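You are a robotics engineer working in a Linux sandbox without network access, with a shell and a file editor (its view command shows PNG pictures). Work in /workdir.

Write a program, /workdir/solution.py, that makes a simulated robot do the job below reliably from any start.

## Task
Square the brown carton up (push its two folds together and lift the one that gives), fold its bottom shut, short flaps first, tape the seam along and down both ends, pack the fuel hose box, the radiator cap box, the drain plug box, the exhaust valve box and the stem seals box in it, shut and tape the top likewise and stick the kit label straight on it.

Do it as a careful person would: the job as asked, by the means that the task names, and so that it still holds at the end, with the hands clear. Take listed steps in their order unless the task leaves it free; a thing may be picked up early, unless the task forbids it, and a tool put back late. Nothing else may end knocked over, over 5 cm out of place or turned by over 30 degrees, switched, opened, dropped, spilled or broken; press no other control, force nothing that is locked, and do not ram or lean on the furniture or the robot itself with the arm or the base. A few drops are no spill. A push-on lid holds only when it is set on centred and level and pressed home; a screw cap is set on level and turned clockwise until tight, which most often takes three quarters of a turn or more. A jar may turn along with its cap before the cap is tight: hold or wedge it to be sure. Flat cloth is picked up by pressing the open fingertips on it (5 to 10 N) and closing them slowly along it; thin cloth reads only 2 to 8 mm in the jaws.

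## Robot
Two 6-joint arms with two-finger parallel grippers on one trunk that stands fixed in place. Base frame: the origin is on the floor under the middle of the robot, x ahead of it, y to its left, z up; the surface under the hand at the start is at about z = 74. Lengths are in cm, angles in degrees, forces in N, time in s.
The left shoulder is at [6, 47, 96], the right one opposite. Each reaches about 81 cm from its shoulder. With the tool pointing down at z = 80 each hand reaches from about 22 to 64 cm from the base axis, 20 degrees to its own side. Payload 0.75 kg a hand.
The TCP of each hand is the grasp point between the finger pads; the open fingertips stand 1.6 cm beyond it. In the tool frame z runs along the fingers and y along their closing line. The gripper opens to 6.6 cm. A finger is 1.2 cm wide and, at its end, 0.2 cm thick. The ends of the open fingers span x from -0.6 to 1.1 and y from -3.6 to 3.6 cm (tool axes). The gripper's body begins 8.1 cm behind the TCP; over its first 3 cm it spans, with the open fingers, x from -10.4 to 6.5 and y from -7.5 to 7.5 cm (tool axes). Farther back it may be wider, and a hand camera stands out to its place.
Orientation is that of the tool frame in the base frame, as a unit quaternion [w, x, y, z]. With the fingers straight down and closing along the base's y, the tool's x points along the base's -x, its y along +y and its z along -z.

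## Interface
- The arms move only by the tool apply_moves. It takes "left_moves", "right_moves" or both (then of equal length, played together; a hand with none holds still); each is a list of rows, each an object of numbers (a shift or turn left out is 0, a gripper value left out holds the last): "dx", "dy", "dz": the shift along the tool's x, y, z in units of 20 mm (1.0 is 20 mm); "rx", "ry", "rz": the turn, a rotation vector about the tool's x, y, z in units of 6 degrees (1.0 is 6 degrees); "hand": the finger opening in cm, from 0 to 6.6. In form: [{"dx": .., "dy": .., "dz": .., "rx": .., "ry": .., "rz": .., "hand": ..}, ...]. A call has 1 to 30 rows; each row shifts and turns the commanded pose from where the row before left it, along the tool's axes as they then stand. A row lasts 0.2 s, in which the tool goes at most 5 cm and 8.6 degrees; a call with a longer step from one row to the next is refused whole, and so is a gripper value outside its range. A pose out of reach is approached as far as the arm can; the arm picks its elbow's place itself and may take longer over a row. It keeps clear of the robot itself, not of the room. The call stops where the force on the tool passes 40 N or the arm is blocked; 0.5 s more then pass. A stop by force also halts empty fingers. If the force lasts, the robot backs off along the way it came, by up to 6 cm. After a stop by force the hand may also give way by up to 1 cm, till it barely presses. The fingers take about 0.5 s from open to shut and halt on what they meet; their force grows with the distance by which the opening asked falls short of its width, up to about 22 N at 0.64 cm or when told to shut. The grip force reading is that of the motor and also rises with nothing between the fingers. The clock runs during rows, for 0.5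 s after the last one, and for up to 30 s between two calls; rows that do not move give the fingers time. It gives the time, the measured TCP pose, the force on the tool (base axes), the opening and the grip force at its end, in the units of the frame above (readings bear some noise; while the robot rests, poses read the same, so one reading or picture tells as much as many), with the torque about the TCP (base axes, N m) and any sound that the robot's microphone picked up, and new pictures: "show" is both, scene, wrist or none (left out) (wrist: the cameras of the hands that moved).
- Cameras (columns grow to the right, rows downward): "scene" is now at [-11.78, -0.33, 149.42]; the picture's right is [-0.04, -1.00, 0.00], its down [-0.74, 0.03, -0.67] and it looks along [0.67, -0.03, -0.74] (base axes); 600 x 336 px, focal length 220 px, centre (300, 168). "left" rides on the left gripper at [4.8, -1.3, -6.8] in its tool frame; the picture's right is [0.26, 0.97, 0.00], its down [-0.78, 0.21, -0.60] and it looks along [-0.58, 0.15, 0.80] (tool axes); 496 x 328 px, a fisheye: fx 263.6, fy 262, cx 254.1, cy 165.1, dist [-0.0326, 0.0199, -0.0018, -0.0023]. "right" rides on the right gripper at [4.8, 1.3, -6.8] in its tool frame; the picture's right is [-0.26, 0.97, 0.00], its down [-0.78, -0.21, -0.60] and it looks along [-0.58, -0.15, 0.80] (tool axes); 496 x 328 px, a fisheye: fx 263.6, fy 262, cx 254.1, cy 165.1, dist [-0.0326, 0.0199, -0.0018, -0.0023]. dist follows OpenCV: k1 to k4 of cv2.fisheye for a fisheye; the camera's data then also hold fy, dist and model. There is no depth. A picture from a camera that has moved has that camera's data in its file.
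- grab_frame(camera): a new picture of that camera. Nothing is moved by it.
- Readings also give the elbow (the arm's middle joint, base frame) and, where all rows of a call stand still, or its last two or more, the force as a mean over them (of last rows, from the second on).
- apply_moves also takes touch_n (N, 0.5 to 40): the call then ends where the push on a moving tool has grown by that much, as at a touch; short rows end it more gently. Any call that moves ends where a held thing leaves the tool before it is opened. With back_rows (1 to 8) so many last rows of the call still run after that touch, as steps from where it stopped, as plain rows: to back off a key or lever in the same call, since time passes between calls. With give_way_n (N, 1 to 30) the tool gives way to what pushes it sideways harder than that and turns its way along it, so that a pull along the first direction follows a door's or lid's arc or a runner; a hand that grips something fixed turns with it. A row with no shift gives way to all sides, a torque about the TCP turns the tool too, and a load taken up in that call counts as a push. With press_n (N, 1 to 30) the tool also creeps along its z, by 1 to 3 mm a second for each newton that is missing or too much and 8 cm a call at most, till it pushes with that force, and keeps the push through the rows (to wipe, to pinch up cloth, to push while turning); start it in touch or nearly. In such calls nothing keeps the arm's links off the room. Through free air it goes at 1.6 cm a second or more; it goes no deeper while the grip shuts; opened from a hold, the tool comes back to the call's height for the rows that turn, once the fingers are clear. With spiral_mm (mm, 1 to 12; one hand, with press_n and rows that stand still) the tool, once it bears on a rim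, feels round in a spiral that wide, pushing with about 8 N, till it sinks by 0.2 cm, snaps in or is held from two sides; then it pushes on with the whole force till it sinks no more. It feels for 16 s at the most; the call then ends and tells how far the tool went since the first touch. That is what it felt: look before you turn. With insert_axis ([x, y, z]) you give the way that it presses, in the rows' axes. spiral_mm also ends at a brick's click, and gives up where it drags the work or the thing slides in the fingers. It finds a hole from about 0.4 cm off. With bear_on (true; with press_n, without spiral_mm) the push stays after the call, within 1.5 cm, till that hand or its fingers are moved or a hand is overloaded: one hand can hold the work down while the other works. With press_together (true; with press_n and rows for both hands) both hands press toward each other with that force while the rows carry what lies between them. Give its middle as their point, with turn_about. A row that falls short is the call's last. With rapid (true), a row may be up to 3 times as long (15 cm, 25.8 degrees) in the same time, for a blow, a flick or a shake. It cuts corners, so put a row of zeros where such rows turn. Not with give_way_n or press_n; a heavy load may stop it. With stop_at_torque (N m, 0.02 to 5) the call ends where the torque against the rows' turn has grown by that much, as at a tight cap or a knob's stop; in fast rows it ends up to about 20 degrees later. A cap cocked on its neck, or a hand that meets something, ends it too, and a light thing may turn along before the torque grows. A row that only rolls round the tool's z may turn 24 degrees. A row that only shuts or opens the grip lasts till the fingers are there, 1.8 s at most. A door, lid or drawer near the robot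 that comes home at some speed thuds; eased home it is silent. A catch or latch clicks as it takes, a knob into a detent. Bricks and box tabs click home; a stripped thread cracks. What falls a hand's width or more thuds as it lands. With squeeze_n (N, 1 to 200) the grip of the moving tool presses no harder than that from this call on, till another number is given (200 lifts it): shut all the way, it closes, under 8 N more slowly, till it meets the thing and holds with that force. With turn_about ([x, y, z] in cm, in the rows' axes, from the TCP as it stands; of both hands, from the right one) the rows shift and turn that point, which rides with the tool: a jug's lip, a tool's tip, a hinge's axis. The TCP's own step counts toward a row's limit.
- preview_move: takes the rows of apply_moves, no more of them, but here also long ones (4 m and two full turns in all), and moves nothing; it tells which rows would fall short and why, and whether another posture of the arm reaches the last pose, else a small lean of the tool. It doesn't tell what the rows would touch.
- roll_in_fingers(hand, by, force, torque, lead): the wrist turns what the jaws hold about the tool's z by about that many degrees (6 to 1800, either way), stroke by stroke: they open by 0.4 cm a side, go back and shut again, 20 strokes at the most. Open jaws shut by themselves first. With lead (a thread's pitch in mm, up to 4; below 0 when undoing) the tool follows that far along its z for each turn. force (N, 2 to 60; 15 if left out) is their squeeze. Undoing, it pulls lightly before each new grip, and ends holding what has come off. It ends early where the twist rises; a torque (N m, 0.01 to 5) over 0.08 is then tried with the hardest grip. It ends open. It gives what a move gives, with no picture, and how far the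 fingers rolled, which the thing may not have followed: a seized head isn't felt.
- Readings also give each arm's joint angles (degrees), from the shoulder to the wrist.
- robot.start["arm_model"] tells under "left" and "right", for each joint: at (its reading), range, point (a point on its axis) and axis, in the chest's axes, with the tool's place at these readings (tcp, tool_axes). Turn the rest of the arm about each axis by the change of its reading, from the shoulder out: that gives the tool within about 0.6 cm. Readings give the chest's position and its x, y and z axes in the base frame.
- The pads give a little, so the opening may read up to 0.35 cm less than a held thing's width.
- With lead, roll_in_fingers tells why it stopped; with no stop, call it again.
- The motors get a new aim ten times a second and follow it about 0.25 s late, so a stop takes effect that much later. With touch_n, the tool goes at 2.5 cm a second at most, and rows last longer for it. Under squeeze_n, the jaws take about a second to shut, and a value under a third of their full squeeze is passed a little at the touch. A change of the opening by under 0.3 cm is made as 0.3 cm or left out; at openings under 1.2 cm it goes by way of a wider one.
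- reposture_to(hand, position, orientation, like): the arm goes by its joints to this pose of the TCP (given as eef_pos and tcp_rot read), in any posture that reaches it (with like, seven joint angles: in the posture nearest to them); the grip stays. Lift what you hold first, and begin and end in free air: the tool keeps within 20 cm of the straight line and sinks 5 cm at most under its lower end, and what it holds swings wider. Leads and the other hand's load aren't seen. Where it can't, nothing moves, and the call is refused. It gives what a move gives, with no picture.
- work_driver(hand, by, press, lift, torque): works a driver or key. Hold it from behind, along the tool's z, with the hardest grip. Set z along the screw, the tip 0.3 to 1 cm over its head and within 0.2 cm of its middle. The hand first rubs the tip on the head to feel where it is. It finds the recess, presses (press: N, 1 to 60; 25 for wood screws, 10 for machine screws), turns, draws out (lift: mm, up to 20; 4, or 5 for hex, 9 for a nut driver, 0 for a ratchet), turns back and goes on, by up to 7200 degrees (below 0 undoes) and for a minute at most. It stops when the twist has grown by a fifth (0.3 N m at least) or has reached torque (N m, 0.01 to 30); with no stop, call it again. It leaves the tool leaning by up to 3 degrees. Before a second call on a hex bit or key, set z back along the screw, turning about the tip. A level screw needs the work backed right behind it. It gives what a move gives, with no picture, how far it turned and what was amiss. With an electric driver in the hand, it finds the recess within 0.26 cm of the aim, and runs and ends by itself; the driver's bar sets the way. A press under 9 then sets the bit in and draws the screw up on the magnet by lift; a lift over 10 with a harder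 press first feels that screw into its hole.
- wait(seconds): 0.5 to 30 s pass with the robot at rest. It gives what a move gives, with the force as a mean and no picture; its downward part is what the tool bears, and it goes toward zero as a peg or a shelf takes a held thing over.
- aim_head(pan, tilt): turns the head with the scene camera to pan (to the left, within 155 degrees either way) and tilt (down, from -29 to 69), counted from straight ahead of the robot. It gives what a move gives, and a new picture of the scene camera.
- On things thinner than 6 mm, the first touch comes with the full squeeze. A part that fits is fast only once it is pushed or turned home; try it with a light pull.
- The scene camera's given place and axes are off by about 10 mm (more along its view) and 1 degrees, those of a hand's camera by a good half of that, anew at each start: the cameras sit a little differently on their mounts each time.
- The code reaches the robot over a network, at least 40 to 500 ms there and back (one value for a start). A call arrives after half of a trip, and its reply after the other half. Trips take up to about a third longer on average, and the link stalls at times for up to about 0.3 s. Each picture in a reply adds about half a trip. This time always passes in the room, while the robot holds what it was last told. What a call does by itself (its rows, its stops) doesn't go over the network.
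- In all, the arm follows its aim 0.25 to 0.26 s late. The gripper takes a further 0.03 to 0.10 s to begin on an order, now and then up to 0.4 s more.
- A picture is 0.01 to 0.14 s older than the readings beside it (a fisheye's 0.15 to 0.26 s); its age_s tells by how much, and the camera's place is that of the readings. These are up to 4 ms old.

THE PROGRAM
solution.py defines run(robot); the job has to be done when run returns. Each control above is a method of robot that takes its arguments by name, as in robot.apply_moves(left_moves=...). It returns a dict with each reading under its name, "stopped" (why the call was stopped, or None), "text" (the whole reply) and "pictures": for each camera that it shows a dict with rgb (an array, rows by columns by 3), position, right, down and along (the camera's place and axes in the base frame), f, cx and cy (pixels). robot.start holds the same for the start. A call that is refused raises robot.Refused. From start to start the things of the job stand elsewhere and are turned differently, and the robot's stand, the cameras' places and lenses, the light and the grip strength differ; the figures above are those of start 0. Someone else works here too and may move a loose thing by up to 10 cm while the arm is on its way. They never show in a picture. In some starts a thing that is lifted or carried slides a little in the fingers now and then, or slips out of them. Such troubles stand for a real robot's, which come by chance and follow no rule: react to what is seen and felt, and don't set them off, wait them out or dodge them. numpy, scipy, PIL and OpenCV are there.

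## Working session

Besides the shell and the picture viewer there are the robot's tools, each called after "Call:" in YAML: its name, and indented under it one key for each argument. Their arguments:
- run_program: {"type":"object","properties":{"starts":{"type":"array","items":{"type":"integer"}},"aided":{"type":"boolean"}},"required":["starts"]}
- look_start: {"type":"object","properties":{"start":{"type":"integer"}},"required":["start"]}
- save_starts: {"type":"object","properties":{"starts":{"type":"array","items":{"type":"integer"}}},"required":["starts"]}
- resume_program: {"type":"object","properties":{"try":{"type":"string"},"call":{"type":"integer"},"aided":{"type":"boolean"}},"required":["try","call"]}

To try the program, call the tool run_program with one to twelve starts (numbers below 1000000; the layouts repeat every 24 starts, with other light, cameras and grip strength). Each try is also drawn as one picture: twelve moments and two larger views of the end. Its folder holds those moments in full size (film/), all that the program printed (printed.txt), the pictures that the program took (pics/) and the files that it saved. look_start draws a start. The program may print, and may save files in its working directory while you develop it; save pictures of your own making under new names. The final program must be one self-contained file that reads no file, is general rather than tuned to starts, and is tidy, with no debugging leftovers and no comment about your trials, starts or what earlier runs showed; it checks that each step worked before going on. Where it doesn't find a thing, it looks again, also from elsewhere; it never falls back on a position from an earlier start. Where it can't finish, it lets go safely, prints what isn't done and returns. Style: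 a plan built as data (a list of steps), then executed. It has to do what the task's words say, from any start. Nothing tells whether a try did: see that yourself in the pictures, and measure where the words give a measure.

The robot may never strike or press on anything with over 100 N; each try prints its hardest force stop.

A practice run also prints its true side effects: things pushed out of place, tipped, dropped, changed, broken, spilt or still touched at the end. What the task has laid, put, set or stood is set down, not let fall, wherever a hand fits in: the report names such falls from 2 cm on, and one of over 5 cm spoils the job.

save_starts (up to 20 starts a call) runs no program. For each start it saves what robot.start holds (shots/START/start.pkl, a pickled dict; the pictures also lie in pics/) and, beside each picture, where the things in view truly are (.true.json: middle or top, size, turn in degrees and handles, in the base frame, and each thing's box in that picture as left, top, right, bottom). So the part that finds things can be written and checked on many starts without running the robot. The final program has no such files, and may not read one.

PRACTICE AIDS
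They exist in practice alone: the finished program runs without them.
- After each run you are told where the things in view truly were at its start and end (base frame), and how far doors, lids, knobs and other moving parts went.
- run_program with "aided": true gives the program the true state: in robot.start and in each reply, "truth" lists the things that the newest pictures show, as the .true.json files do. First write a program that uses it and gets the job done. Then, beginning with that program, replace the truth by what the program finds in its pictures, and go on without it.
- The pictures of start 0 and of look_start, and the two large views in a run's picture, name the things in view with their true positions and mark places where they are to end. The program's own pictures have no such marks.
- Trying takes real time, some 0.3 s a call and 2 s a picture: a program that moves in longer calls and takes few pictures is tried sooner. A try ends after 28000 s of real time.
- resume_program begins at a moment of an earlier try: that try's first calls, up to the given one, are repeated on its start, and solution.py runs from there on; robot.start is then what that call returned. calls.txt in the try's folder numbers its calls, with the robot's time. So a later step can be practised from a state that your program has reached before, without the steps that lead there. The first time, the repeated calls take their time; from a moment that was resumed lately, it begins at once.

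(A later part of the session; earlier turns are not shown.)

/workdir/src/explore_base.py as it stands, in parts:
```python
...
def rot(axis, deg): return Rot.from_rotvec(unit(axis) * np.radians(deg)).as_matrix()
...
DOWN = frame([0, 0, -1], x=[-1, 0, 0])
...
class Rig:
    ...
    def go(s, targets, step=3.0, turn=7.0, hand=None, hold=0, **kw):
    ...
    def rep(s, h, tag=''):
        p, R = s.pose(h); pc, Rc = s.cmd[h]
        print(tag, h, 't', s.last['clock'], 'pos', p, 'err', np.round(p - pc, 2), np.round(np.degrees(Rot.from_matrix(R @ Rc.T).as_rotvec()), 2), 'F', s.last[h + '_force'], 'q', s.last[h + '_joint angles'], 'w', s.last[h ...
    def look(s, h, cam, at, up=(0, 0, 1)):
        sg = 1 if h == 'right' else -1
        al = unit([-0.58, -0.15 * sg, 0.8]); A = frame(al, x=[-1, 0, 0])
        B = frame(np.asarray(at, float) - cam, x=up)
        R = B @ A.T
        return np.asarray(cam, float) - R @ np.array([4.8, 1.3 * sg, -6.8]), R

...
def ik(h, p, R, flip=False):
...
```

View /workdir/v/a.png

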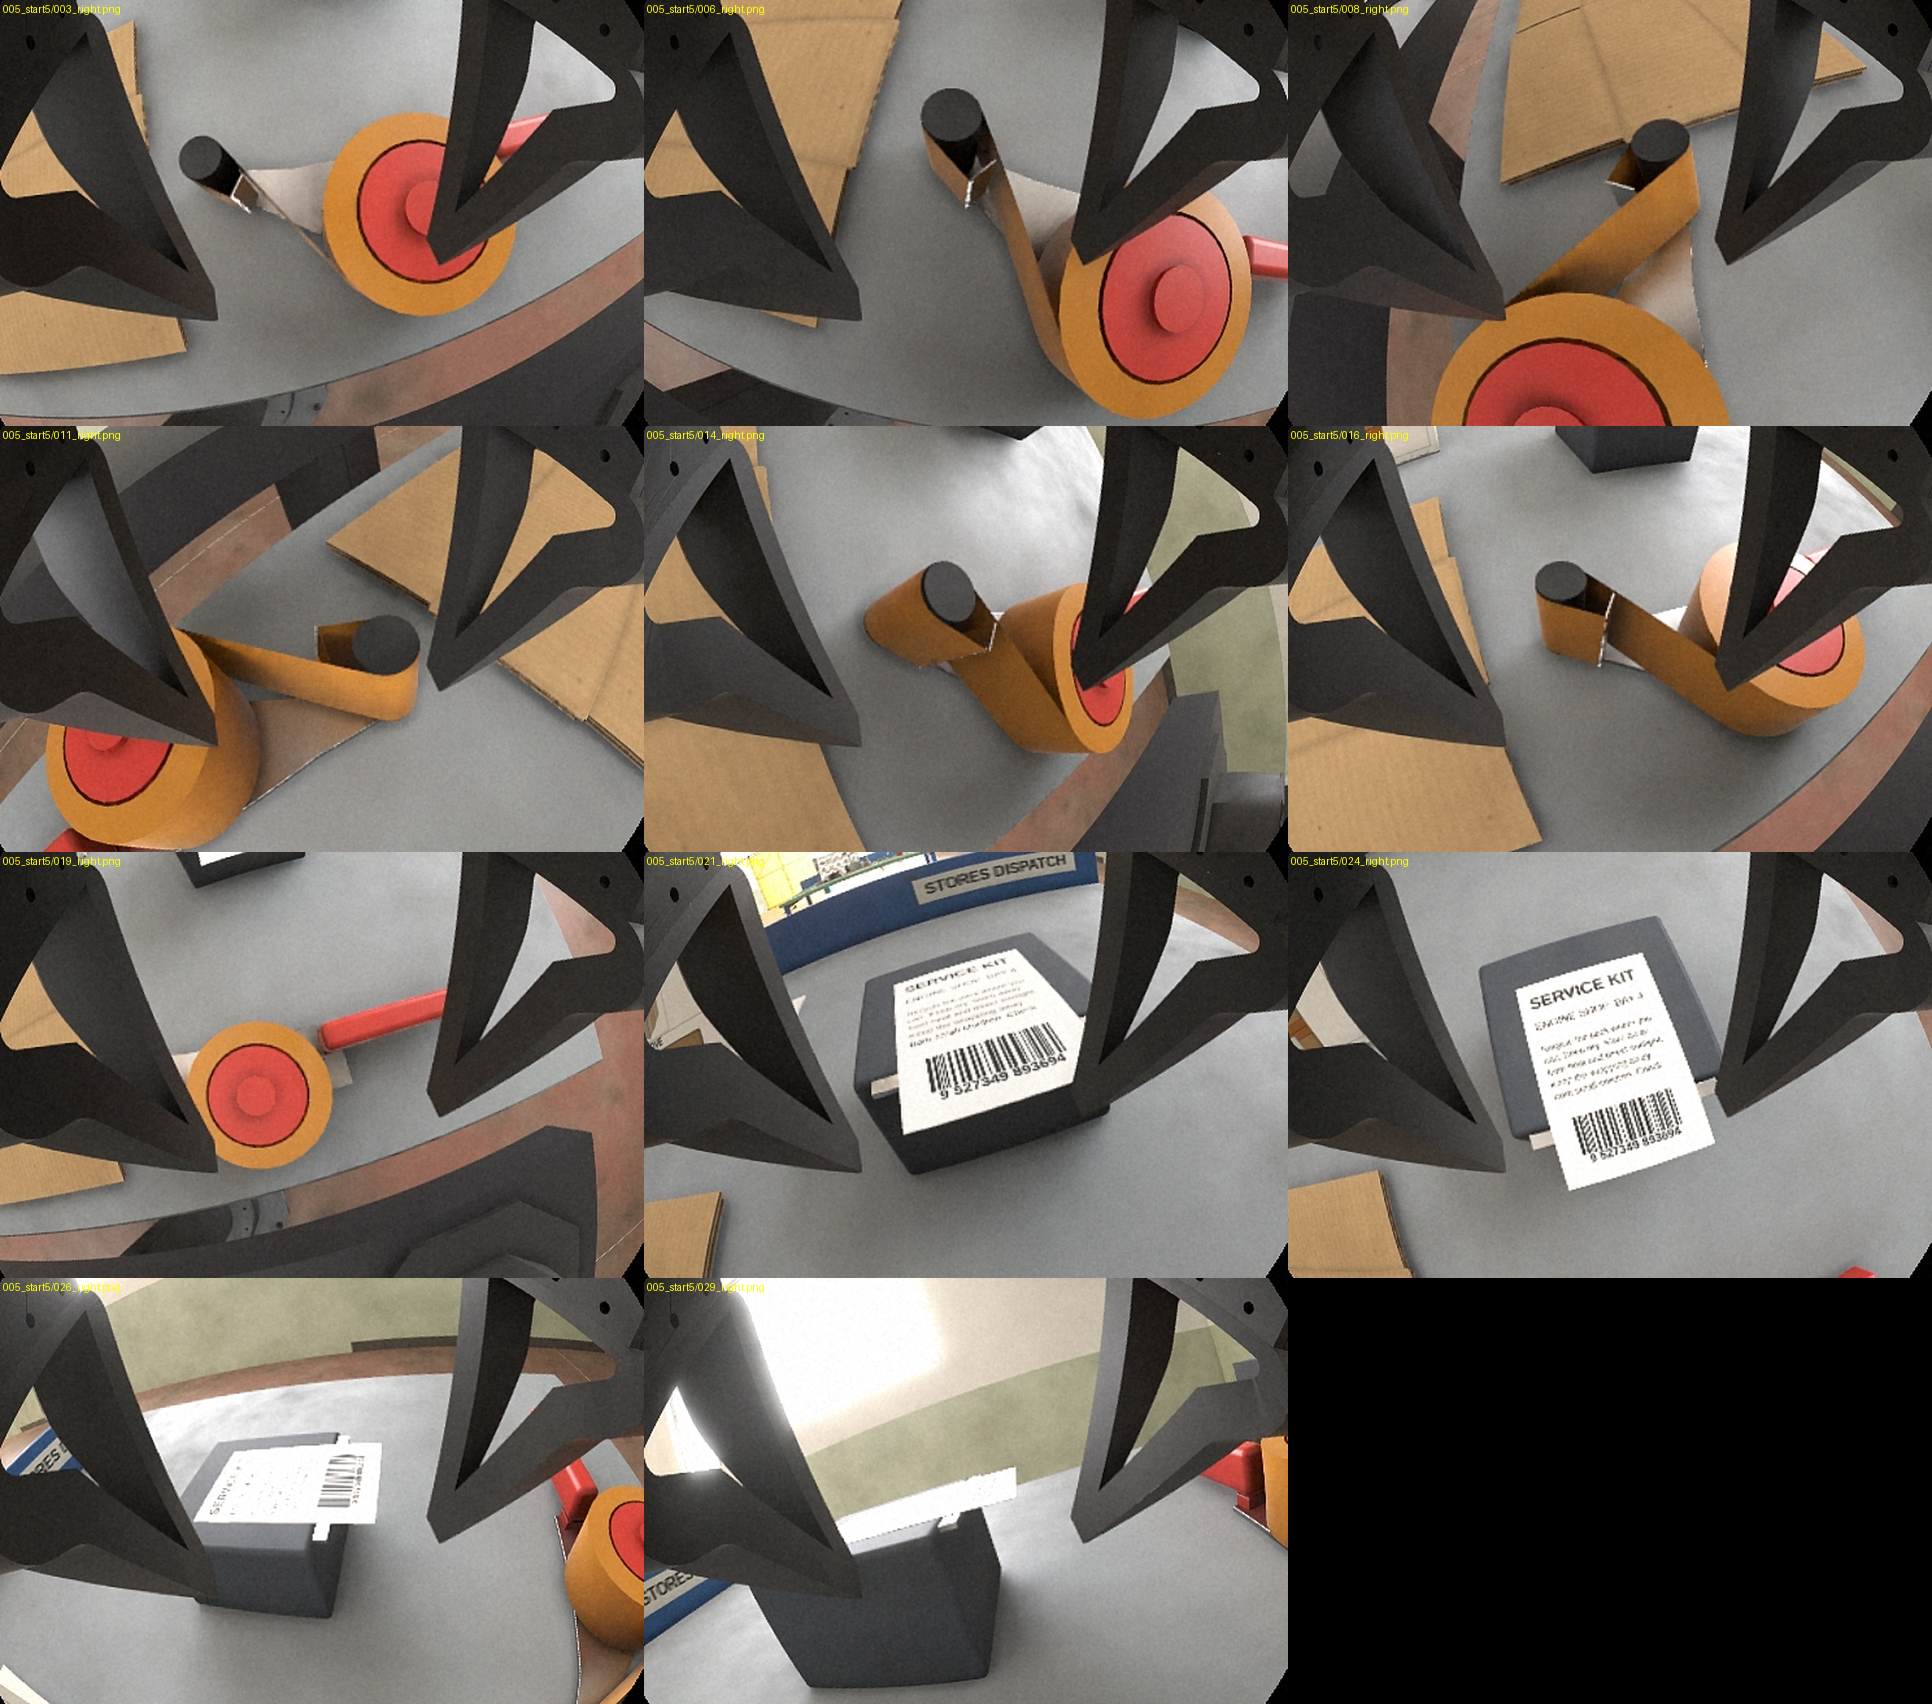

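```bash
cd /workdir; cat > tools.py <<'EOF'
import numpy as np, cv2, json, glob
from scipy.spatial.transform import Rotation as Rot
np.set_printoptions(precision=2,suppress=True,linewidth=170)
def load(f):
    d=json.load(open(f[:-4]+'.json')); d={k:(np.array(v) if isinstance(v,list) else v) for k,v in d.items()}
    d['rgb']=cv2.imread(f)[:,:,::-1].copy(); return d
def project(c,P):
    P=np.asarray(P,float); Q=(P-c['position'])@np.column_stack([c['right'],c['down'],c['along']])
    if 'dist' in c:
        r=np.hypot(Q[...,0],Q[...,1])+1e-9; t=np.arctan2(r,Q[...,2]); k=c['dist']
        td=t*(1+k[0]*t**2+k[1]*t**4+k[2]*t**6+k[3]*t**8); td=np.where(t>1.4,10,td)
        return np.stack([c['cx']+c['f']*td*Q[...,0]/r,c['cy']+c['fy']*td*Q[...,1]/r],-1)
    return np.stack([c['cx']+c['f']*Q[...,0]/Q[...,2],c['cy']+c['f']*Q[...,1]/Q[...,2]],-1)
def ortho(c,x0,x1,y0,y1,z,s,grid=5):
    xs=x1-np.arange(int((x1-x0)*s))/s; ys=y1-np.arange(int((y1-y0)*s))/s
    P=np.stack([*np.meshgrid(xs,ys,indexing='ij'),np.full((len(xs),len(ys)),z)],-1)
    uv=project(c,P).astype(np.float32)-0.5
    im=cv2.remap(c['rgb'],uv[...,0],uv[...,1],cv2.INTER_CUBIC)
    if grid:
        for x in range(int(np.ceil(x0/grid))*grid,int(x1)+1,grid):
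            r=int((x1-x)*s); im[min(r,len(im)-1),::3]=(0,255,255); cv2.putText(im,str(x),(2,r-2),0,0.4,(0,255,255))
        for y in range(int(np.ceil(y0/grid))*grid,int(y1)+1,grid):
            r=int((y1-y)*s); im[::3,min(r,im.shape[1]-1)]=(0,255,255); cv2.putText(im,str(y),(r+2,12),0,0.4,(0,255,255))
    return im
def save(f,im): cv2.imwrite(f,np.ascontiguousarray(im[:,:,::-1]) if im.ndim==3 else im)
EOF
python3 - <<'EOF'
from tools import *
P='runs/005_start5/pics/'
a=ortho(load(P+'003_right.png'),20,38,-58,-20,79.2,40,2)
b=ortho(load(P+'019_right.png'),20,38,-58,-20,79.2,40,2)
c=np.hstack([ortho(load(P+f+'_right.png'),26,36,-31,-21.5,79.2,40,2) for f in ['006','008','011','014']])
save('v/a.png',np.vstack([a,b,c]))
EOF
```

```text
(no output)
```

View /workdir/v/a.png

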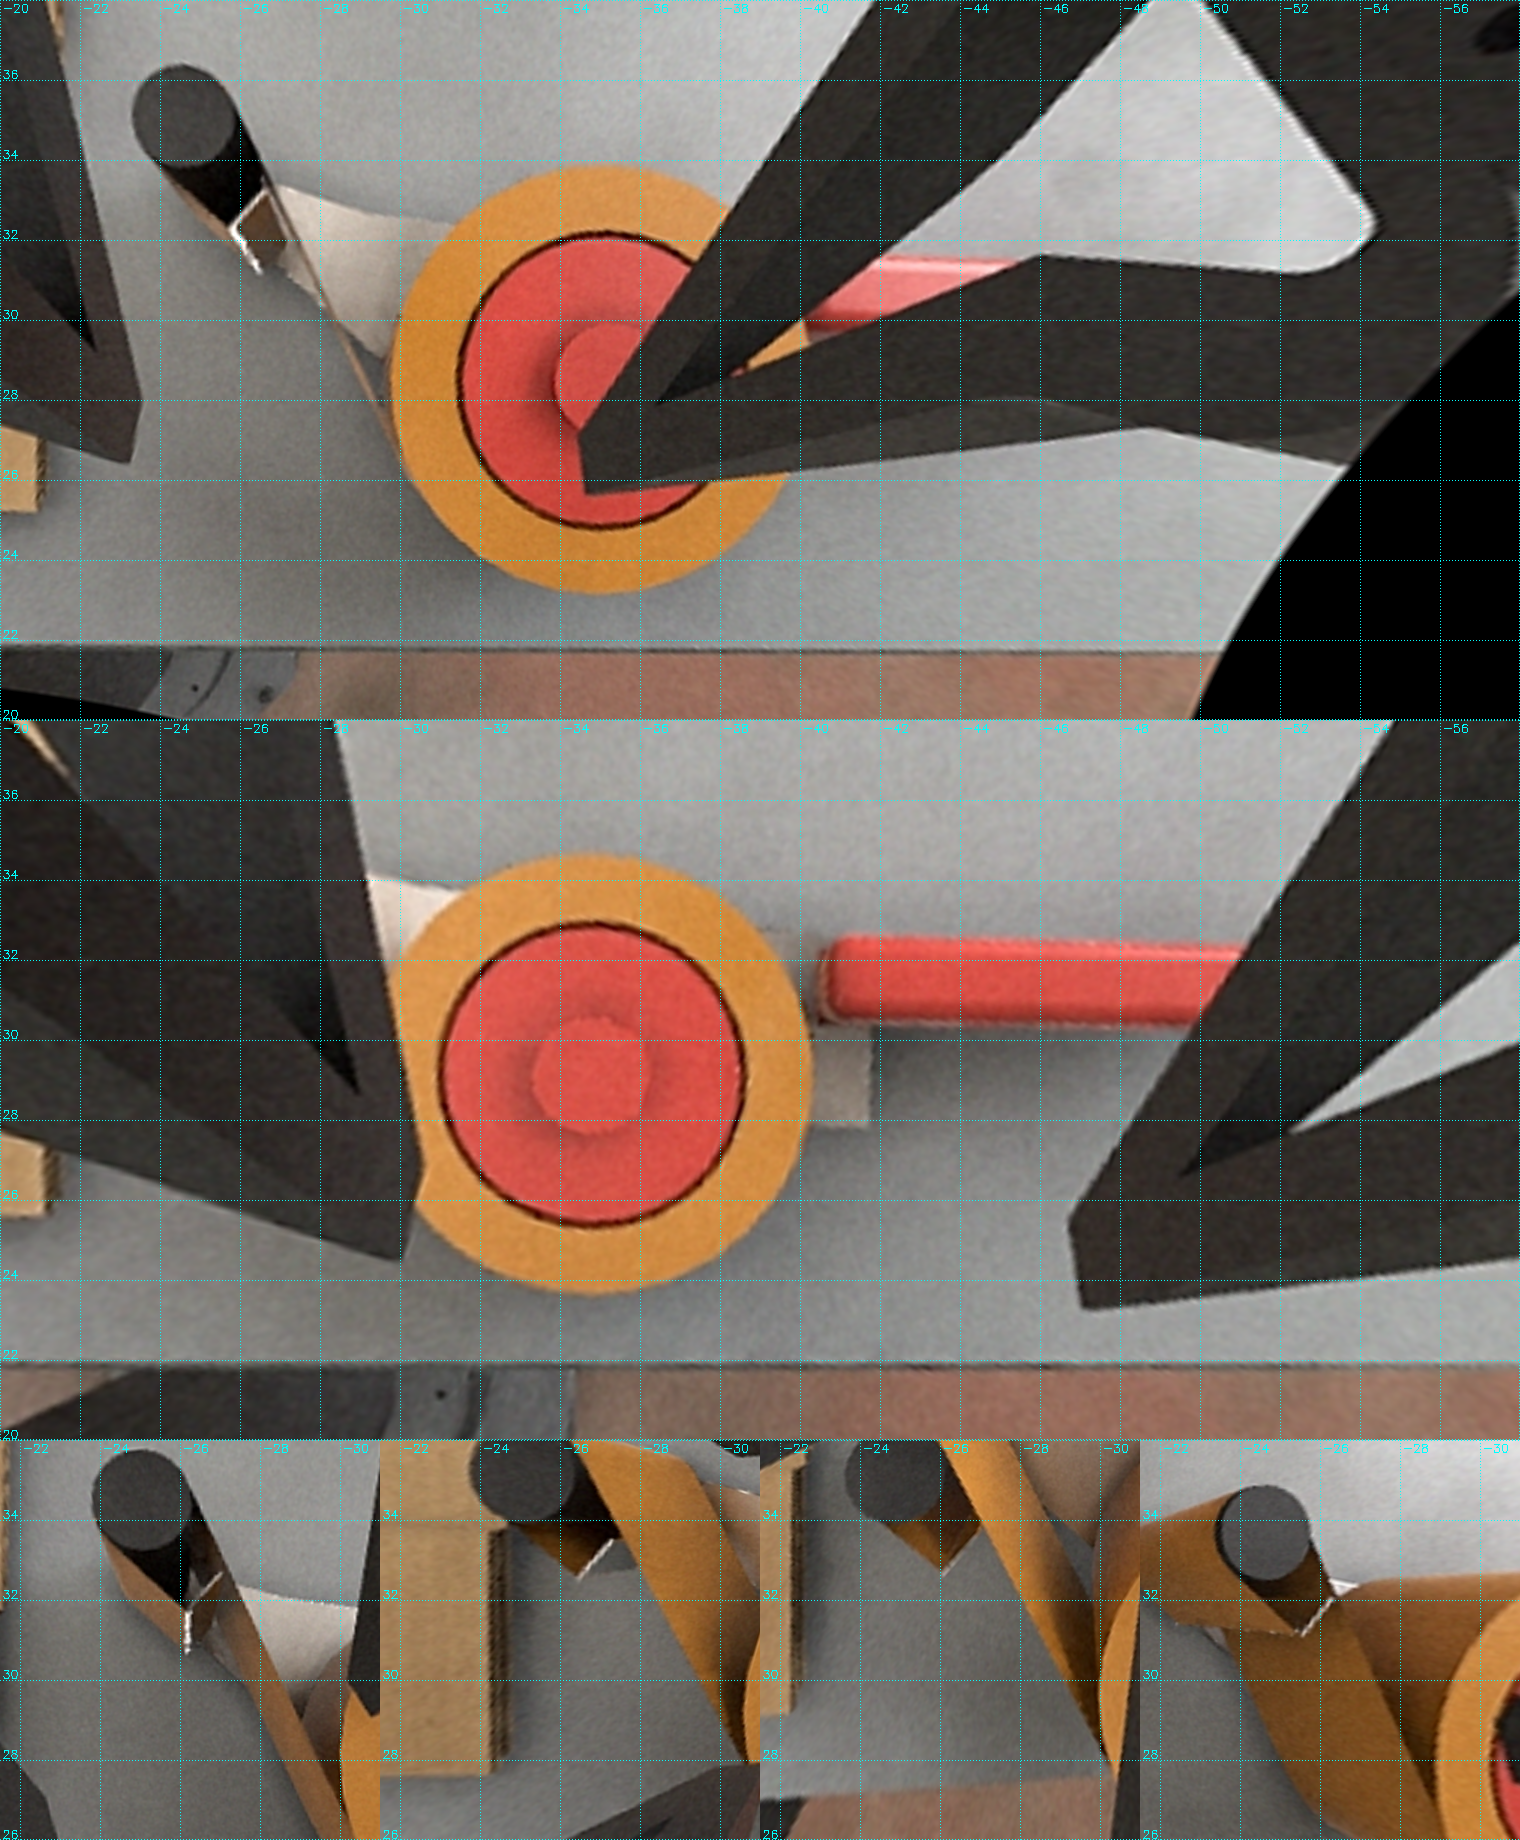

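```bash
cd /workdir; cat > src/e1.py <<'EOF'
def run(robot):
    g = Rig(robot)
    t=g.look('right', np.array([30,-14,112.]), [30,15,112], [0,0,1]); print(ik('right',*t))
    g.go({'right': t})
    for a,w in [(0,6.6),(0,0),(-90,0),(-180,0)]:
        g.go({'left': ([30,15,104], rot(Z,a)@DOWN)}, hold=3, hand={'left':w}); g.rep('left')
        r = robot.grab_frame(camera='right')
    r = robot.grab_frame(camera='left')
EOF
cat src/explore_base.py src/e1.py > solution.py
```

```text
(no output)
```

Call:
run_program:
  starts: [5]
  aided: true

```text
start 5: the program ran to its end; ended at 18 s after 10 calls; force stops 0; side effects: none; picture: runs/006_start5/film.png
truly, at the start (base frame, cm): brown carton middle [38.5, 8.5, 74.2], turned -90.0 degrees; fuel hose box middle [31.5, 28.2, 76.0], turned 21.0 degrees; brown carton inside top [34.0, 8.5, 82.8], turned -90.0 degrees; radiator cap box middle [42.8, 32.2, 76.0], turned 180.0 degrees; drain plug box middle [57.0, 28.3, 75.3], turned -42.0 degrees; exhaust valve box middle [46.1, 44.4, 75.4], turned -96.0 degrees; stem seals box middle [26.6, 38.4, 75.1], turned 62.0 degrees; kit label middle [53.5, -40.5, 81.5], turned -90.0 degrees; brown carton back bottom flap middle [29.1, -8.5, 75.2], turned to 0.0 degrees (shut 90.0, open 0.0); brown carton back wall middle [38.5, -8.5, 75.2], turned to 178.0 degrees (shut 90.0, open 0.0); brown carton front bottom flap middle [29.1, 8.5, 74.2], turned to 0.0 degrees (shut 90.0, open 0.0); brown carton left bottom flap middle [29.5, 12.0, 74.9], turned to 0.0 degrees (shut 90.0, open 0.0); brown carton left wall middle [38.5, 12.0, 74.9], turned to 2.0 degrees (shut 90.0, open 0.0); brown carton back top flap middle [47.9, -8.5, 75.2], turned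 to 0.0 degrees (shut 90.0, open 0.0); brown carton front top flap middle [47.9, 8.5, 74.2], turned to 0.0 degrees (shut 90.0, open 0.0); brown carton left top flap middle [47.5, 12.0, 74.9], turned to 0.0 degrees (shut 90.0, open 0.0)
truly, at the end (base frame, cm): fuel hose box middle [31.5, 28.2, 76.0], turned 21.0 degrees; brown carton inside top [34.0, 8.5, 82.8], turned -90.0 degrees; radiator cap box middle [42.8, 32.2, 76.0], turned 180.0 degrees; drain plug box middle [57.0, 28.3, 75.3], turned -42.0 degrees; exhaust valve box middle [46.1, 44.4, 75.4], turned -96.0 degrees; stem seals box middle [26.6, 38.4, 75.1], turned 62.0 degrees; kit label middle [53.5, -40.5, 81.5], turned -90.0 degrees; brown carton left bottom flap middle [29.5, 12.0, 74.9], turned to 0.0 degrees (shut 90.0, open 0.0); brown carton front bottom flap middle [29.1, 8.5, 74.2], turned to 0.0 degrees (shut 90.0, open 0.0); brown carton left wall middle [38.5, 12.0, 74.9], turned to 2.0 degrees (shut 90.0, open 0.0); brown carton left top flap middle [47.5, 12.0, 74.9], turned to 0.0 degrees (shut 90.0, open 0.0); brown carton back bottom flap middle [29.1, -8.5, 75.2], turned to 0.0 degrees (shut 90.0, open 0.0); brown carton front top flap middle [47.9, 8.5, 74.2], turned to 0.0 degrees (shut 90.0, open 0.0); brown carton back wall middle [38.5, -8.5, 75.2], turned to 178.0 degrees (shut 90.0, open 0.0); brown carton back top flap middle [47.9, -8.5, 75.2], turned to 0.0 degrees (shut 90.0, open 0.0)
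truly, parts that move: brown carton back bottom flap turns from 90 (shut) to 0 (open) degrees: 0 at the start, 0 to 0 on the way, 0 at the end; brown carton back wall turns from 90 (shut) to 0 (open) degrees: 178 at the start, 178 to 178 on the way, 178 at the end; brown carton front bottom flap turns from 90 (shut) to 0 (open) degrees: 0 at the start, 0 to 0 on the way, 0 at the end; brown carton left bottom flap turns from 90 (shut) to 0 (open) degrees: 0 at the start, 0 to 0 on the way, 0 at the end; brown carton left wall turns from 90 (shut) to 0 (open) degrees: 2 at the start, 2 to 2 on the way, 2 at the end; brown carton back top flap turns from 90 (shut) to 0 (open) degrees: 0 at the start, 0 to 0 on the way, 0 at the end; brown carton front top flap turns from 90 (shut) to 0 (open) degrees: 0 at the start, 0 to 0 on the way, 0 at the end; brown carton left top flap turns from 90 (shut) to 0 (open) degrees: 0 at the start, 0 to 0 on the way, 0 at the end
[ 42.54758295   3.34991182  91.07168957  53.04367091  63.36803825
 -68.44191519]
 left t 6.2 pos [ 29.97  15.39 104.04] err [-0.03  0.39  0.04] [0.23 0.11 0.11] F [-2.4, 4.3, -1.5] q [52.8, 7.4, 0.0, 84.4, 0.0, 88.4, 52.9] w 6.6
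 left t 8.4 pos [ 30.02  15.22 104.03] err [0.02 0.22 0.03] [ 0.11 -0.34  0.  ] F [-2.6, 3.2, -1.4] q [53.0, 7.5, 0.0, 84.3, -0.2, 88.1, 53.0] w 0.0
 left t 12.6 pos [ 29.93  15.18 104.15] err [-0.07  0.18  0.15] [ 0.08 -0.08  0.4 ] F [-3.4, 4.8, -2.3] q [53.1, 7.6, 0.0, 84.0, -0.2, 88.5, -36.5] w 0.0
 left t 16.8 pos [ 29.95  15.07 104.19] err [-0.05  0.07  0.19] [ 0.   -0.34  0.46] F [-0.7, 0.7, -0.3] q [53.3, 7.6, 0.0, 83.9, -0.3, 88.3, -126.2] w 0.0
```

```bash
cd /workdir; python3 - <<'EOF'
from tools import *
fs=sorted(glob.glob('runs/006_start5/pics/*_right.png'))[1:]
out=[]
for f in fs:
    c=load(f); s=25
    xs=15+np.arange(30*s)/s; zs=127-np.arange(27*s)/s
    Xg,Zg=np.meshgrid(xs,zs); P=np.stack([Xg,np.full_like(Xg,15),Zg],-1)
    uv=project(c,P).astype(np.float32)-.5; im=cv2.remap(c['rgb'],uv[...,0],uv[...,1],cv2.INTER_CUBIC)
    im=(255*(im/255.)**0.6).astype(np.uint8)
    for x in range(16,45,2): im[::4,(x-15)*s]=(0,255,255); cv2.putText(im,str(x-30),((x-15)*s,12),0,.4,(0,255,255))
    for z in range(102,127,2): im[(127-z)*s,::4]=(0,255,255); cv2.putText(im,str(z-104),(0,(127-z)*s),0,.4,(0,255,255))
    out.append(im)
save('v/a.png',np.vstack([np.hstack(out[:2]),np.hstack(out[2:])]))
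EOF
```

```text
(no output)
```

View /workdir/v/a.png

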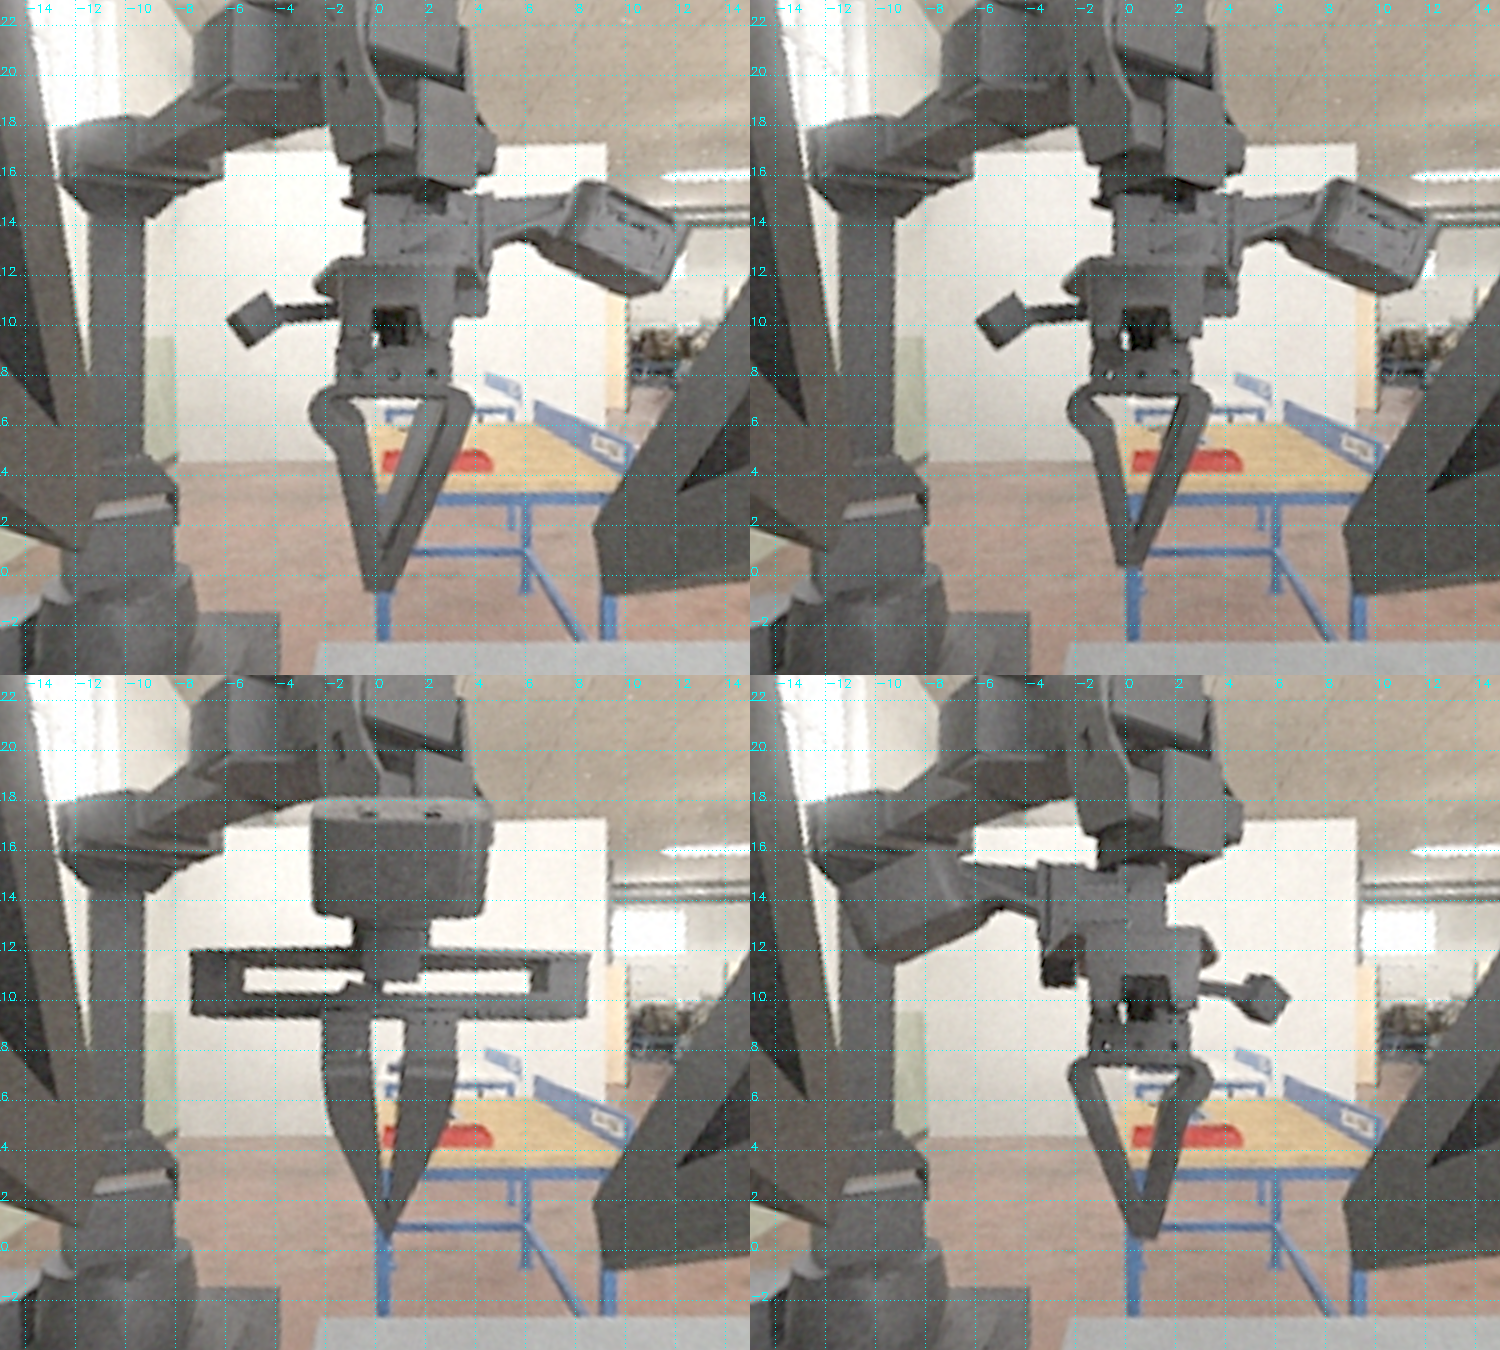

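```bash
cd /workdir; cat > src/core.py <<'EOF'
import numpy as np
import cv2
from scipy.optimize import least_squares
from scipy.spatial.transform import Rotation

X, Y, Z = np.eye(3)
TABLE = 74.0
HANDS = ('left', 'right')


# ---------------------------------------------------------------- geometry

def vec(*v):
    return np.array(v, float)


def unit(v):
    v = np.asarray(v, float)
    return v / np.linalg.norm(v)


def sin(deg):
    return np.sin(np.radians(deg))


def cos(deg):
    return np.cos(np.radians(deg))


def heading(v):
    return np.degrees(np.arctan2(v[1], v[0]))


def wrap(deg, period=360):
    return (deg + period / 2) % period - period / 2


def rot(axis, deg):
    return Rotation.from_rotvec(unit(axis) * np.radians(deg)).as_matrix()


def turn_vector(R):
    return np.degrees(Rotation.from_matrix(R).as_rotvec())


def turn_matrix(v):
    return Rotation.from_rotvec(np.radians(v)).as_matrix()


def frame(z, x=None, y=None):
    """The rotation with this z axis whose x (or y) axis is nearest to the one given."""
    z = unit(z)
    if x is None:
        x = np.cross(y, z)
    x = unit(np.asarray(x, float) - z * np.dot(x, z))
    return np.column_stack([x, np.cross(z, x), z])


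class Pose:
    """A rigid transform: pose @ pose composes, pose @ points maps points."""

    def __init__(self, p=(0, 0, 0), R=np.eye(3)):
        self.p, self.R = np.array(p, float), np.array(R, float)

    def __matmul__(self, other):
        if isinstance(other, Pose):
            return Pose(self.p + self.R @ other.p, self.R @ other.R)
        return np.asarray(other, float) @ self.R.T + self.p

    def __add__(self, shift):
        return Pose(self.p + shift, self.R)

    def inv(self):
        return Pose(-self.R.T @ self.p, self.R.T)

    def back(self, distance):
        return self + -distance * self.R[:, 2]

    def turned(self, axis, deg, about=None):
        about = self.p if about is None else np.asarray(about, float)
        R = rot(axis, deg)
        return Pose(about + R @ (self.p - about), R @ self.R)

    def toward(self, other, share):
        turn = turn_vector(self.R.T @ other.R)
        return Pose(self.p + share * (other.p - self.p), self.R @ turn_matrix(share * turn))

    def gap(self, other):
        return np.linalg.norm(self.p - other.p), np.linalg.norm(turn_vector(self.R.T @ other.R))


DOWN = frame(-Z, x=-X)
TIP = 1.6


def tip_at(point, R):
    """The TCP pose that has the fingertips at this point."""
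    return Pose(point, R).back(TIP)


# ---------------------------------------------------------------- arms

SHOULDER = {'left': vec(6, 47, 96), 'right': vec(6, -47, 96)}
MIRROR = {'left': -1, 'right': 1}
UPPER_ARM, FOREARM, WRIST_TO_TCP, CRANK = 30.585, 30.0, 19.98, 11.227
JOINT_RANGE = np.array([[-175, 175], [-104, 70], [16, 178], [-175, 175], [-105, 126], [-175, 175]], float)


def joints_for(hand, pose, near=None):
    """The six joint angles for a TCP pose (wrist posture nearest to `near`), or None."""
    wrist = pose.back(WRIST_TO_TCP).p - SHOULDER[hand]
    d = np.linalg.norm(wrist)
    if not 8 < d < UPPER_ARM + FOREARM:
        return None
    swing = heading(wrist)
    lean = heading((wrist[2], np.hypot(*wrist[:2])))
    upper = lean - CRANK - np.degrees(np.arccos((UPPER_ARM**2 + d * d - FOREARM**2) / (2 * UPPER_ARM * d)))
    fore = lean + np.degrees(np.arccos((FOREARM**2 + d * d - UPPER_ARM**2) / (2 * FOREARM * d)))
    M = (rot(Z, swing) @ rot(Y, fore)).T @ pose.R
    roll, bend, spin = heading(M[:, 2]), np.degrees(np.arccos(np.clip(M[2, 2], -1, 1))), heading((-M[2, 0], M[2, 1]))
    m = MIRROR[hand]
    q = vec(m * swing, upper, fore - upper, m * roll, bend, m * spin)
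    if near is not None and abs(wrap(q[3] - near[3])) > 90:
        q[3:] = wrap(q[3] + 180), -bend, wrap(q[5] + 180)
    if near is not None:
        q[[3, 5]] = near[[3, 5]] + wrap(q[[3, 5]] - near[[3, 5]])
    return q


def joint_room(q):
    """How many degrees the joints stay off their nearest limit."""
    return -99.0 if q is None else float(min((q - JOINT_RANGE[:, 0]).min(), (JOINT_RANGE[:, 1] - q).min()))


class Trouble(Exception):
    """A step did not work."""


class Rig:
    """The robot, driven by absolute poses."""

    def __init__(self, robot):
        self.robot, self.reply = robot, robot.start
        self.aim = {hand: self.pose(hand) for hand in HANDS}

    def pose(self, hand):
        w, x, y, z = self.reply[hand + '_tcp_rot']
        return Pose(self.reply[hand + '_eef_pos'], Rotation.from_quat([x, y, z, w]).as_matrix())

    def joints(self, hand):
        return np.delete(self.reply[hand + '_joint angles'], 2)

    def force(self, hand):
        return np.array(self.reply[hand + '_force'])

    def opening(self, hand):
        return self.reply[hand + '_gripper_width']

    def move(self, paths, speed=15.0, spin=35.0, grip=None, rest=0, **options):
        """Leads each hand of `paths` through its poses, in step; tells why it stopped early, if it did."""
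        paths = {hand: [self.aim[hand]] + (path if isinstance(path, list) else [path]) for hand, path in paths.items()}
        poses = {hand: [path[0]] for hand, path in paths.items()}
        for leg in range(1, max(map(len, paths.values()))):
            ends = {hand: (path[min(leg, len(path)) - 1], path[min(leg, len(path) - 1)]) for hand, path in paths.items()}
            gaps = np.array([a.gap(b) for a, b in ends.values()])
            count = max(1, int(np.ceil((gaps / (0.2 * vec(speed, spin))).max() - 1e-6)))
            for hand, (a, b) in ends.items():
                poses[hand] += [a.toward(b, (i + 1) / count) for i in range(count)]
        rows = {}
        for hand, track in poses.items():
            q = self.joints(hand)
            for pose in track[1:]:
                q = joints_for(hand, pose, q)
                if joint_room(q) < 0:
                    raise Trouble(f'the {hand} hand cannot reach {np.round(pose.p)} {q}')
            track += [track[-1]] * rest
            rows[hand] = [self._row(a.inv() @ b, (grip or {}).get(hand)) for a, b in zip(track, track[1:])]
        total = len(next(iter(rows.values())))
        for first in range(0, total, 30):
            chunk = {hand + '_moves': rows[hand][first:first + 30] for hand in rows}
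            self.reply = self.robot.apply_moves(**chunk, **options)
            if self.reply['stopped']:
                self.aim.update({hand: self.pose(hand) for hand in rows})
                return self.reply['stopped']
            self.aim.update({hand: poses[hand][min(first + 30, total)] for hand in rows})
        return None

    @staticmethod
    def _row(step, opening):
        row = dict(zip(('dx', 'dy', 'dz', 'rx', 'ry', 'rz'), map(float, [*step.p / 2, *turn_vector(step.R) / 6])))
        return row if opening is None else {**row, 'hand': float(opening)}

    def grip(self, openings, **options):
        return self.move({hand: self.aim[hand] for hand in openings}, grip=openings, rest=1, **options)
EOF
cat > src/dbg.py <<'EOF'

np.set_printoptions(precision=2, suppress=True, linewidth=200)
KNOWN = ('stopped','text','clock','truth','pictures','chest position','chest axes','head pan, tilt')
def rep(g, tag, hands=HANDS):
    for h in ([hands] if isinstance(hands,str) else hands):
        P = g.pose(h); A = g.aim[h]
        print(f'{tag} {h[0]} t={g.reply["clock"]} p', P.p, 'e', P.p - A.p, turn_vector(P.R @ A.R.T).round(1), 'F', g.force(h), 'T', np.array(g.reply[h+'_torque']), 'w', g.opening(h), 'q', g.joints(h).round().astype(int))
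    extra = [l for l in g.reply['text'].split('\n') if not l.startswith(KNOWN + ('left_','right_','left joints','right joints'))]
    if extra or g.reply['stopped']: print('   !!', g.reply['stopped'], extra)
def truth(g):
    return {t['name'].replace('brown carton ', ''): t for t in g.reply.get('truth', [])}
def tr(g, *names):
    T = truth(g); s = ''
    for n, t in T.items():
        if 'now' in t: s += ''.join(w[0] for w in n.split()).upper() + f'={t["now"]:.0f} '
    for n in ('brown carton',) + names:
        if n in T: s += f' | {n} ' + str({k: v for k, v in T[n].items() if k in ('centre', 'yaw', 'tilt', 'handles')})
    print('     T:', s)
def snap(g, *cams):
    for c in cams or ('scene',):
        r = g.robot.grab_frame(camera=c)
        if 'truth' in r: g.reply['truth'] = r['truth']
EOF
cat > src/e2.py <<'EOF'
def run(robot):
    g = Rig(robot)
    RL = frame([0, -sin(33), -cos(33)], x=-Y)
    def RR(t): return frame([0.0, sin(t), -cos(t)], x=[0,-cos(t),-sin(t)])
    L = tip_at([38.5, 22, 74.5], RL)
    R = tip_at([41, -22.5, 74.5], RR(25))
    g.move({'left': L + 12*Z, 'right': R + 12*Z}, grip={'left': 0, 'right': 0}); rep(g, 'above')
    g.move({'left': L, 'right': R}, speed=8); rep(g, 'down'); snap(g, 'scene', 'left', 'right'); tr(g)
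    g.move({'left': L + -1.2*Y, 'right': R + 2.2*Y}, speed=3); rep(g, 'push'); tr(g)
    g.move({'right': R + 2.7*Y}, speed=3); rep(g, 'push'); tr(g)
    H = vec(41, -3.5, 74.2)
    for a, r, t in [(6, 15.8, 30), (12, 15.4, 38), (20, 15, 50), (30, 14.5, 62), (45, 14, 70), (60, 13, 70), (75, 13, 70), (90, 13, 70), (75, 13, 70), (60, 13, 70), (45, 14, 70),(30,14.5,62)]:
        g.move({'right': tip_at(H + r*vec(0, -cos(a), sin(a)), RR(t))}, speed=6); rep(g, f'a{a}'); tr(g)
        if a in (12, 45, 90): snap(g, 'scene', 'right')
EOF
cat src/core.py src/dbg.py src/e2.py > solution.py
```

```text
(no output)
```

Call:
run_program:
  starts: [5]
  aided: true

```text
start 5: the program ran to its end; ended at 31 s after 27 calls; force stops 0; side effects: none; picture: runs/007_start5/film.png
truly, at the start (base frame, cm): brown carton middle [38.5, 8.5, 74.2], turned -90.0 degrees; fuel hose box middle [31.5, 28.2, 76.0], turned 21.0 degrees; brown carton inside top [34.0, 8.5, 82.8], turned -90.0 degrees; radiator cap box middle [42.8, 32.2, 76.0], turned 180.0 degrees; drain plug box middle [57.0, 28.3, 75.3], turned -42.0 degrees; exhaust valve box middle [46.1, 44.4, 75.4], turned -96.0 degrees; stem seals box middle [26.6, 38.4, 75.1], turned 62.0 degrees; kit label middle [53.5, -40.5, 81.5], turned -90.0 degrees; brown carton back bottom flap middle [29.1, -8.5, 75.2], turned to 0.0 degrees (shut 90.0, open 0.0); brown carton back wall middle [38.5, -8.5, 75.2], turned to 178.0 degrees (shut 90.0, open 0.0); brown carton front bottom flap middle [29.1, 8.5, 74.2], turned to 0.0 degrees (shut 90.0, open 0.0); brown carton left bottom flap middle [29.5, 12.0, 74.9], turned to 0.0 degrees (shut 90.0, open 0.0); brown carton left wall middle [38.5, 12.0,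 74.9], turned to 2.0 degrees (shut 90.0, open 0.0); brown carton back top flap middle [47.9, -8.5, 75.2], turned to 0.0 degrees (shut 90.0, open 0.0); brown carton front top flap middle [47.9, 8.5, 74.2], turned to 0.0 degrees (shut 90.0, open 0.0); brown carton left top flap middle [47.5, 12.0, 74.9], turned to 0.0 degrees (shut 90.0, open 0.0)
truly, at the end (base frame, cm): brown carton middle [41.0, 14.9, 74.2], turned -80.0 degrees; fuel hose box middle [31.5, 28.4, 76.0], turned 19.0 degrees; brown carton inside top [36.6, 14.2, 82.9], turned -80.0 degrees; radiator cap box middle [42.8, 32.2, 76.0], turned 180.0 degrees; drain plug box middle [57.0, 28.3, 75.3], turned -42.0 degrees; exhaust valve box middle [46.1, 44.4, 75.4], turned -96.0 degrees; stem seals box middle [26.6, 38.4, 75.1], turned 62.0 degrees; kit label middle [53.5, -40.5, 81.5], turned -90.0 degrees; brown carton left wall middle [40.4, 18.4, 74.9], turned to 2.0 degrees (shut 90.0, open 0.0); brown carton left top flap middle [49.2, 20.0, 74.8], turned to 0.3 degrees (shut 90.0, open 0.0); brown carton left bottom flap middle [31.5, 16.8, 74.8], turned to 0.3 degrees (shut 90.0, open 0.0); brown carton front top flap middle [50.2, 16.6, 74.2], turned to -0.0 degrees (shut 90.0, open 0.0); brown carton right bottom flap middle [35.8, -6.8, 74.5], turned to -0.2 degrees (shut 90.0, open 0.0); brown carton right wall middle [44.6, -5.3, 74.5], turned to 2.0 degrees (shut 90.0, open 0.0); brown carton front bottom flap middle [31.8, 13.3, 74.2], turned to -0.0 degrees (shut 90.0, open 0.0); brown carton back bottom flap middle [34.8, -3.4, 75.1], turned to 0.5 degrees (shut 90.0, open 0.0)
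truly, parts that move: brown carton back bottom flap turns from 90 (shut) to 0 (open) degrees: 0 at the start, 0 to 0.5 on the way, 0.5 at the end; brown carton back wall turns from 90 (shut) to 0 (open) degrees: 178 at the start, 178 to 178 on the way, 178 at the end; brown carton front bottom flap turns from 90 (shut) to 0 (open) degrees: 0 at the start, 0 to 0 on the way, -0 at the end; brown carton left bottom flap turns from 90 (shut) to 0 (open) degrees: 0 at the start, 0 to 0.3 on the way, 0.3 at the end; brown carton left wall turns from 90 (shut) to 0 (open) degrees: 2 at the start, 2 to 2.1 on the way, 2 at the end; brown carton back top flap turns from 90 (shut) to 0 (open) degrees: 0 at the start, 0 to 0 on the way, 0 at the end; brown carton front top flap turns from 90 (shut) to 0 (open) degrees: 0 at the start, 0 to 0 on the way, -0 at the end; brown carton left top flap turns from 90 (shut) to 0 (open) degrees: 0 at the start, 0 to 0.3 on the way, 0.3 at the end
0 RTF=-0 BW=178 RBF=-0  | brown carton {'centre': [40.3, 14.1, 77.5], 'yaw': -81.0, 'tilt': 16}
a90 l t=23.0 p [40.45 23.91 77.07] e [1.95 2.24 1.23] [-0.6 -1.5  3.6] F [-0.1  3.5  5.5] T [0.04 0.01 0.04] w 0.0 q [ 20  29 119  65  33  56]
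a90 r t=23.0 p [ 47.81 -14.08  87.59] e [0. 0. 0.] [0. 0. 0.] F [ 2.1  0.2 -0.5] T [-0.04 -0.01  0.05] w 0.0 q [  21   34  106  102   54 -138]
   !! stopped in row 9 (right hand): the arm was blocked (hand on something outside); the commanded pose is now the measured one ['stops so far: 3']
     T: LW=2 LTF=0 RW=2 FTF=-0 LBF=0 RTF=-0 BW=178 RBF=-0  | brown carton {'centre': [41.0, 15.2, 77.8], 'yaw': -80.0, 'tilt': 18}
a75 l t=25.9 p [40.45 23.91 77.07] e [1.95 2.24 1.23] [-0.5 -1.5  3.3] F [ 0.1  0.2 -0.2] T [ 0.02 -0.02  0.  ] w 0.0 q [ 20  29 119  65  33  56]
a75 r t=25.9 p [41.22 -8.6  87.3 ] e [ 0.22 -0.23 -0.  ] [ 0.1 -0.2 -0.3] F [2.  1.9 0. ] T [-0.05  0.   -0.06] w 0.0 q [  29   34  108  101   56 -140]
   !! None ['stops so far: 3']
     T: LW=2 LTF=0 LBF=0 FTF=-0 RBF=-0 RW=2 BW=178 BBF=0  | brown carton {'centre': [41.0, 14.9, 74.2], 'yaw': -80.0, 'tilt': 0}
a60 l t=27.3 p [40.45 23.91 77.07] e [1.95 2.24 1.23] [-0.5 -1.5  3.3] F [ 1.1 -0.5 -0.5] T [ 0.06 -0.02 -0.02] w 0.0 q [ 20  29 119  65  33  56]
a60 r t=27.3 p [ 40.97 -11.23  86.29] e [-0.03  0.27  0.28] [ 0.5 -0.4 -0.2] F [1.8 0.5 0.2] T [-0.04  0.01 -0.12] w 0.0 q [  26   34  111  100   59 -144]
   !! None ['stops so far: 3']
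     T: LW=2 LTF=0 LBF=0 FTF=-0 RBF=-0 RW=2 BBF=0 BW=178  | brown carton {'centre': [41.0, 14.9, 74.2], 'yaw': -80.0, 'tilt': 0}
a45 l t=28.8 p [40.45 23.91 77.07] e [1.95 2.24 1.23] [-0.5 -1.5  3.3] F [1.3 0.  0.1] T [-0.01  0.02 -0.01] w 0.0 q [ 20  29 119  65  33  56]
a45 r t=28.8 p [ 41.22 -14.52  85.44] e [0.22 0.38 0.79] [ 0.6 -1.  -0.1] F [1.4 0.4 1.9] T [-0.05  0.01 -0.1 ] w 0.0 q [  21   34  114   98   62 -147]
   !! None ['stops so far: 3']
     T: LW=2 LTF=0 LBF=0 FTF=-0 RBF=-0 RW=2 FBF=-0 BBF=0  | brown carton {'centre': [41.0, 14.9, 74.2], 'yaw': -80.0, 'tilt': 0}
a30 l t=30.7 p [40.45 23.91 77.07] e [1.95 2.24 1.23] [-0.5 -1.5  3.3] F [ 0.1 -0.1 -0.4] T [ 0.01 -0.03 -0.02] w 0.0 q [ 20  29 119  65  33  56]
a30 r t=30.7 p [ 40.86 -17.1   82.4 ] e [-0.14  0.37  0.2 ] [ 0.6 -0.4  0.2] F [ 2.2  1.3 -1.1] T [ 0.09  0.03 -0.02] w 0.0 q [  19   34  116   91   57 -146]
   !! None ['stops so far: 3']
     T: LW=2 LTF=0 LBF=0 FTF=-0 RBF=-0 RW=2 FBF=-0 BBF=0  | brown carton {'centre': [41.0, 14.9, 74.2], 'yaw': -80.0, 'tilt': 0}
```

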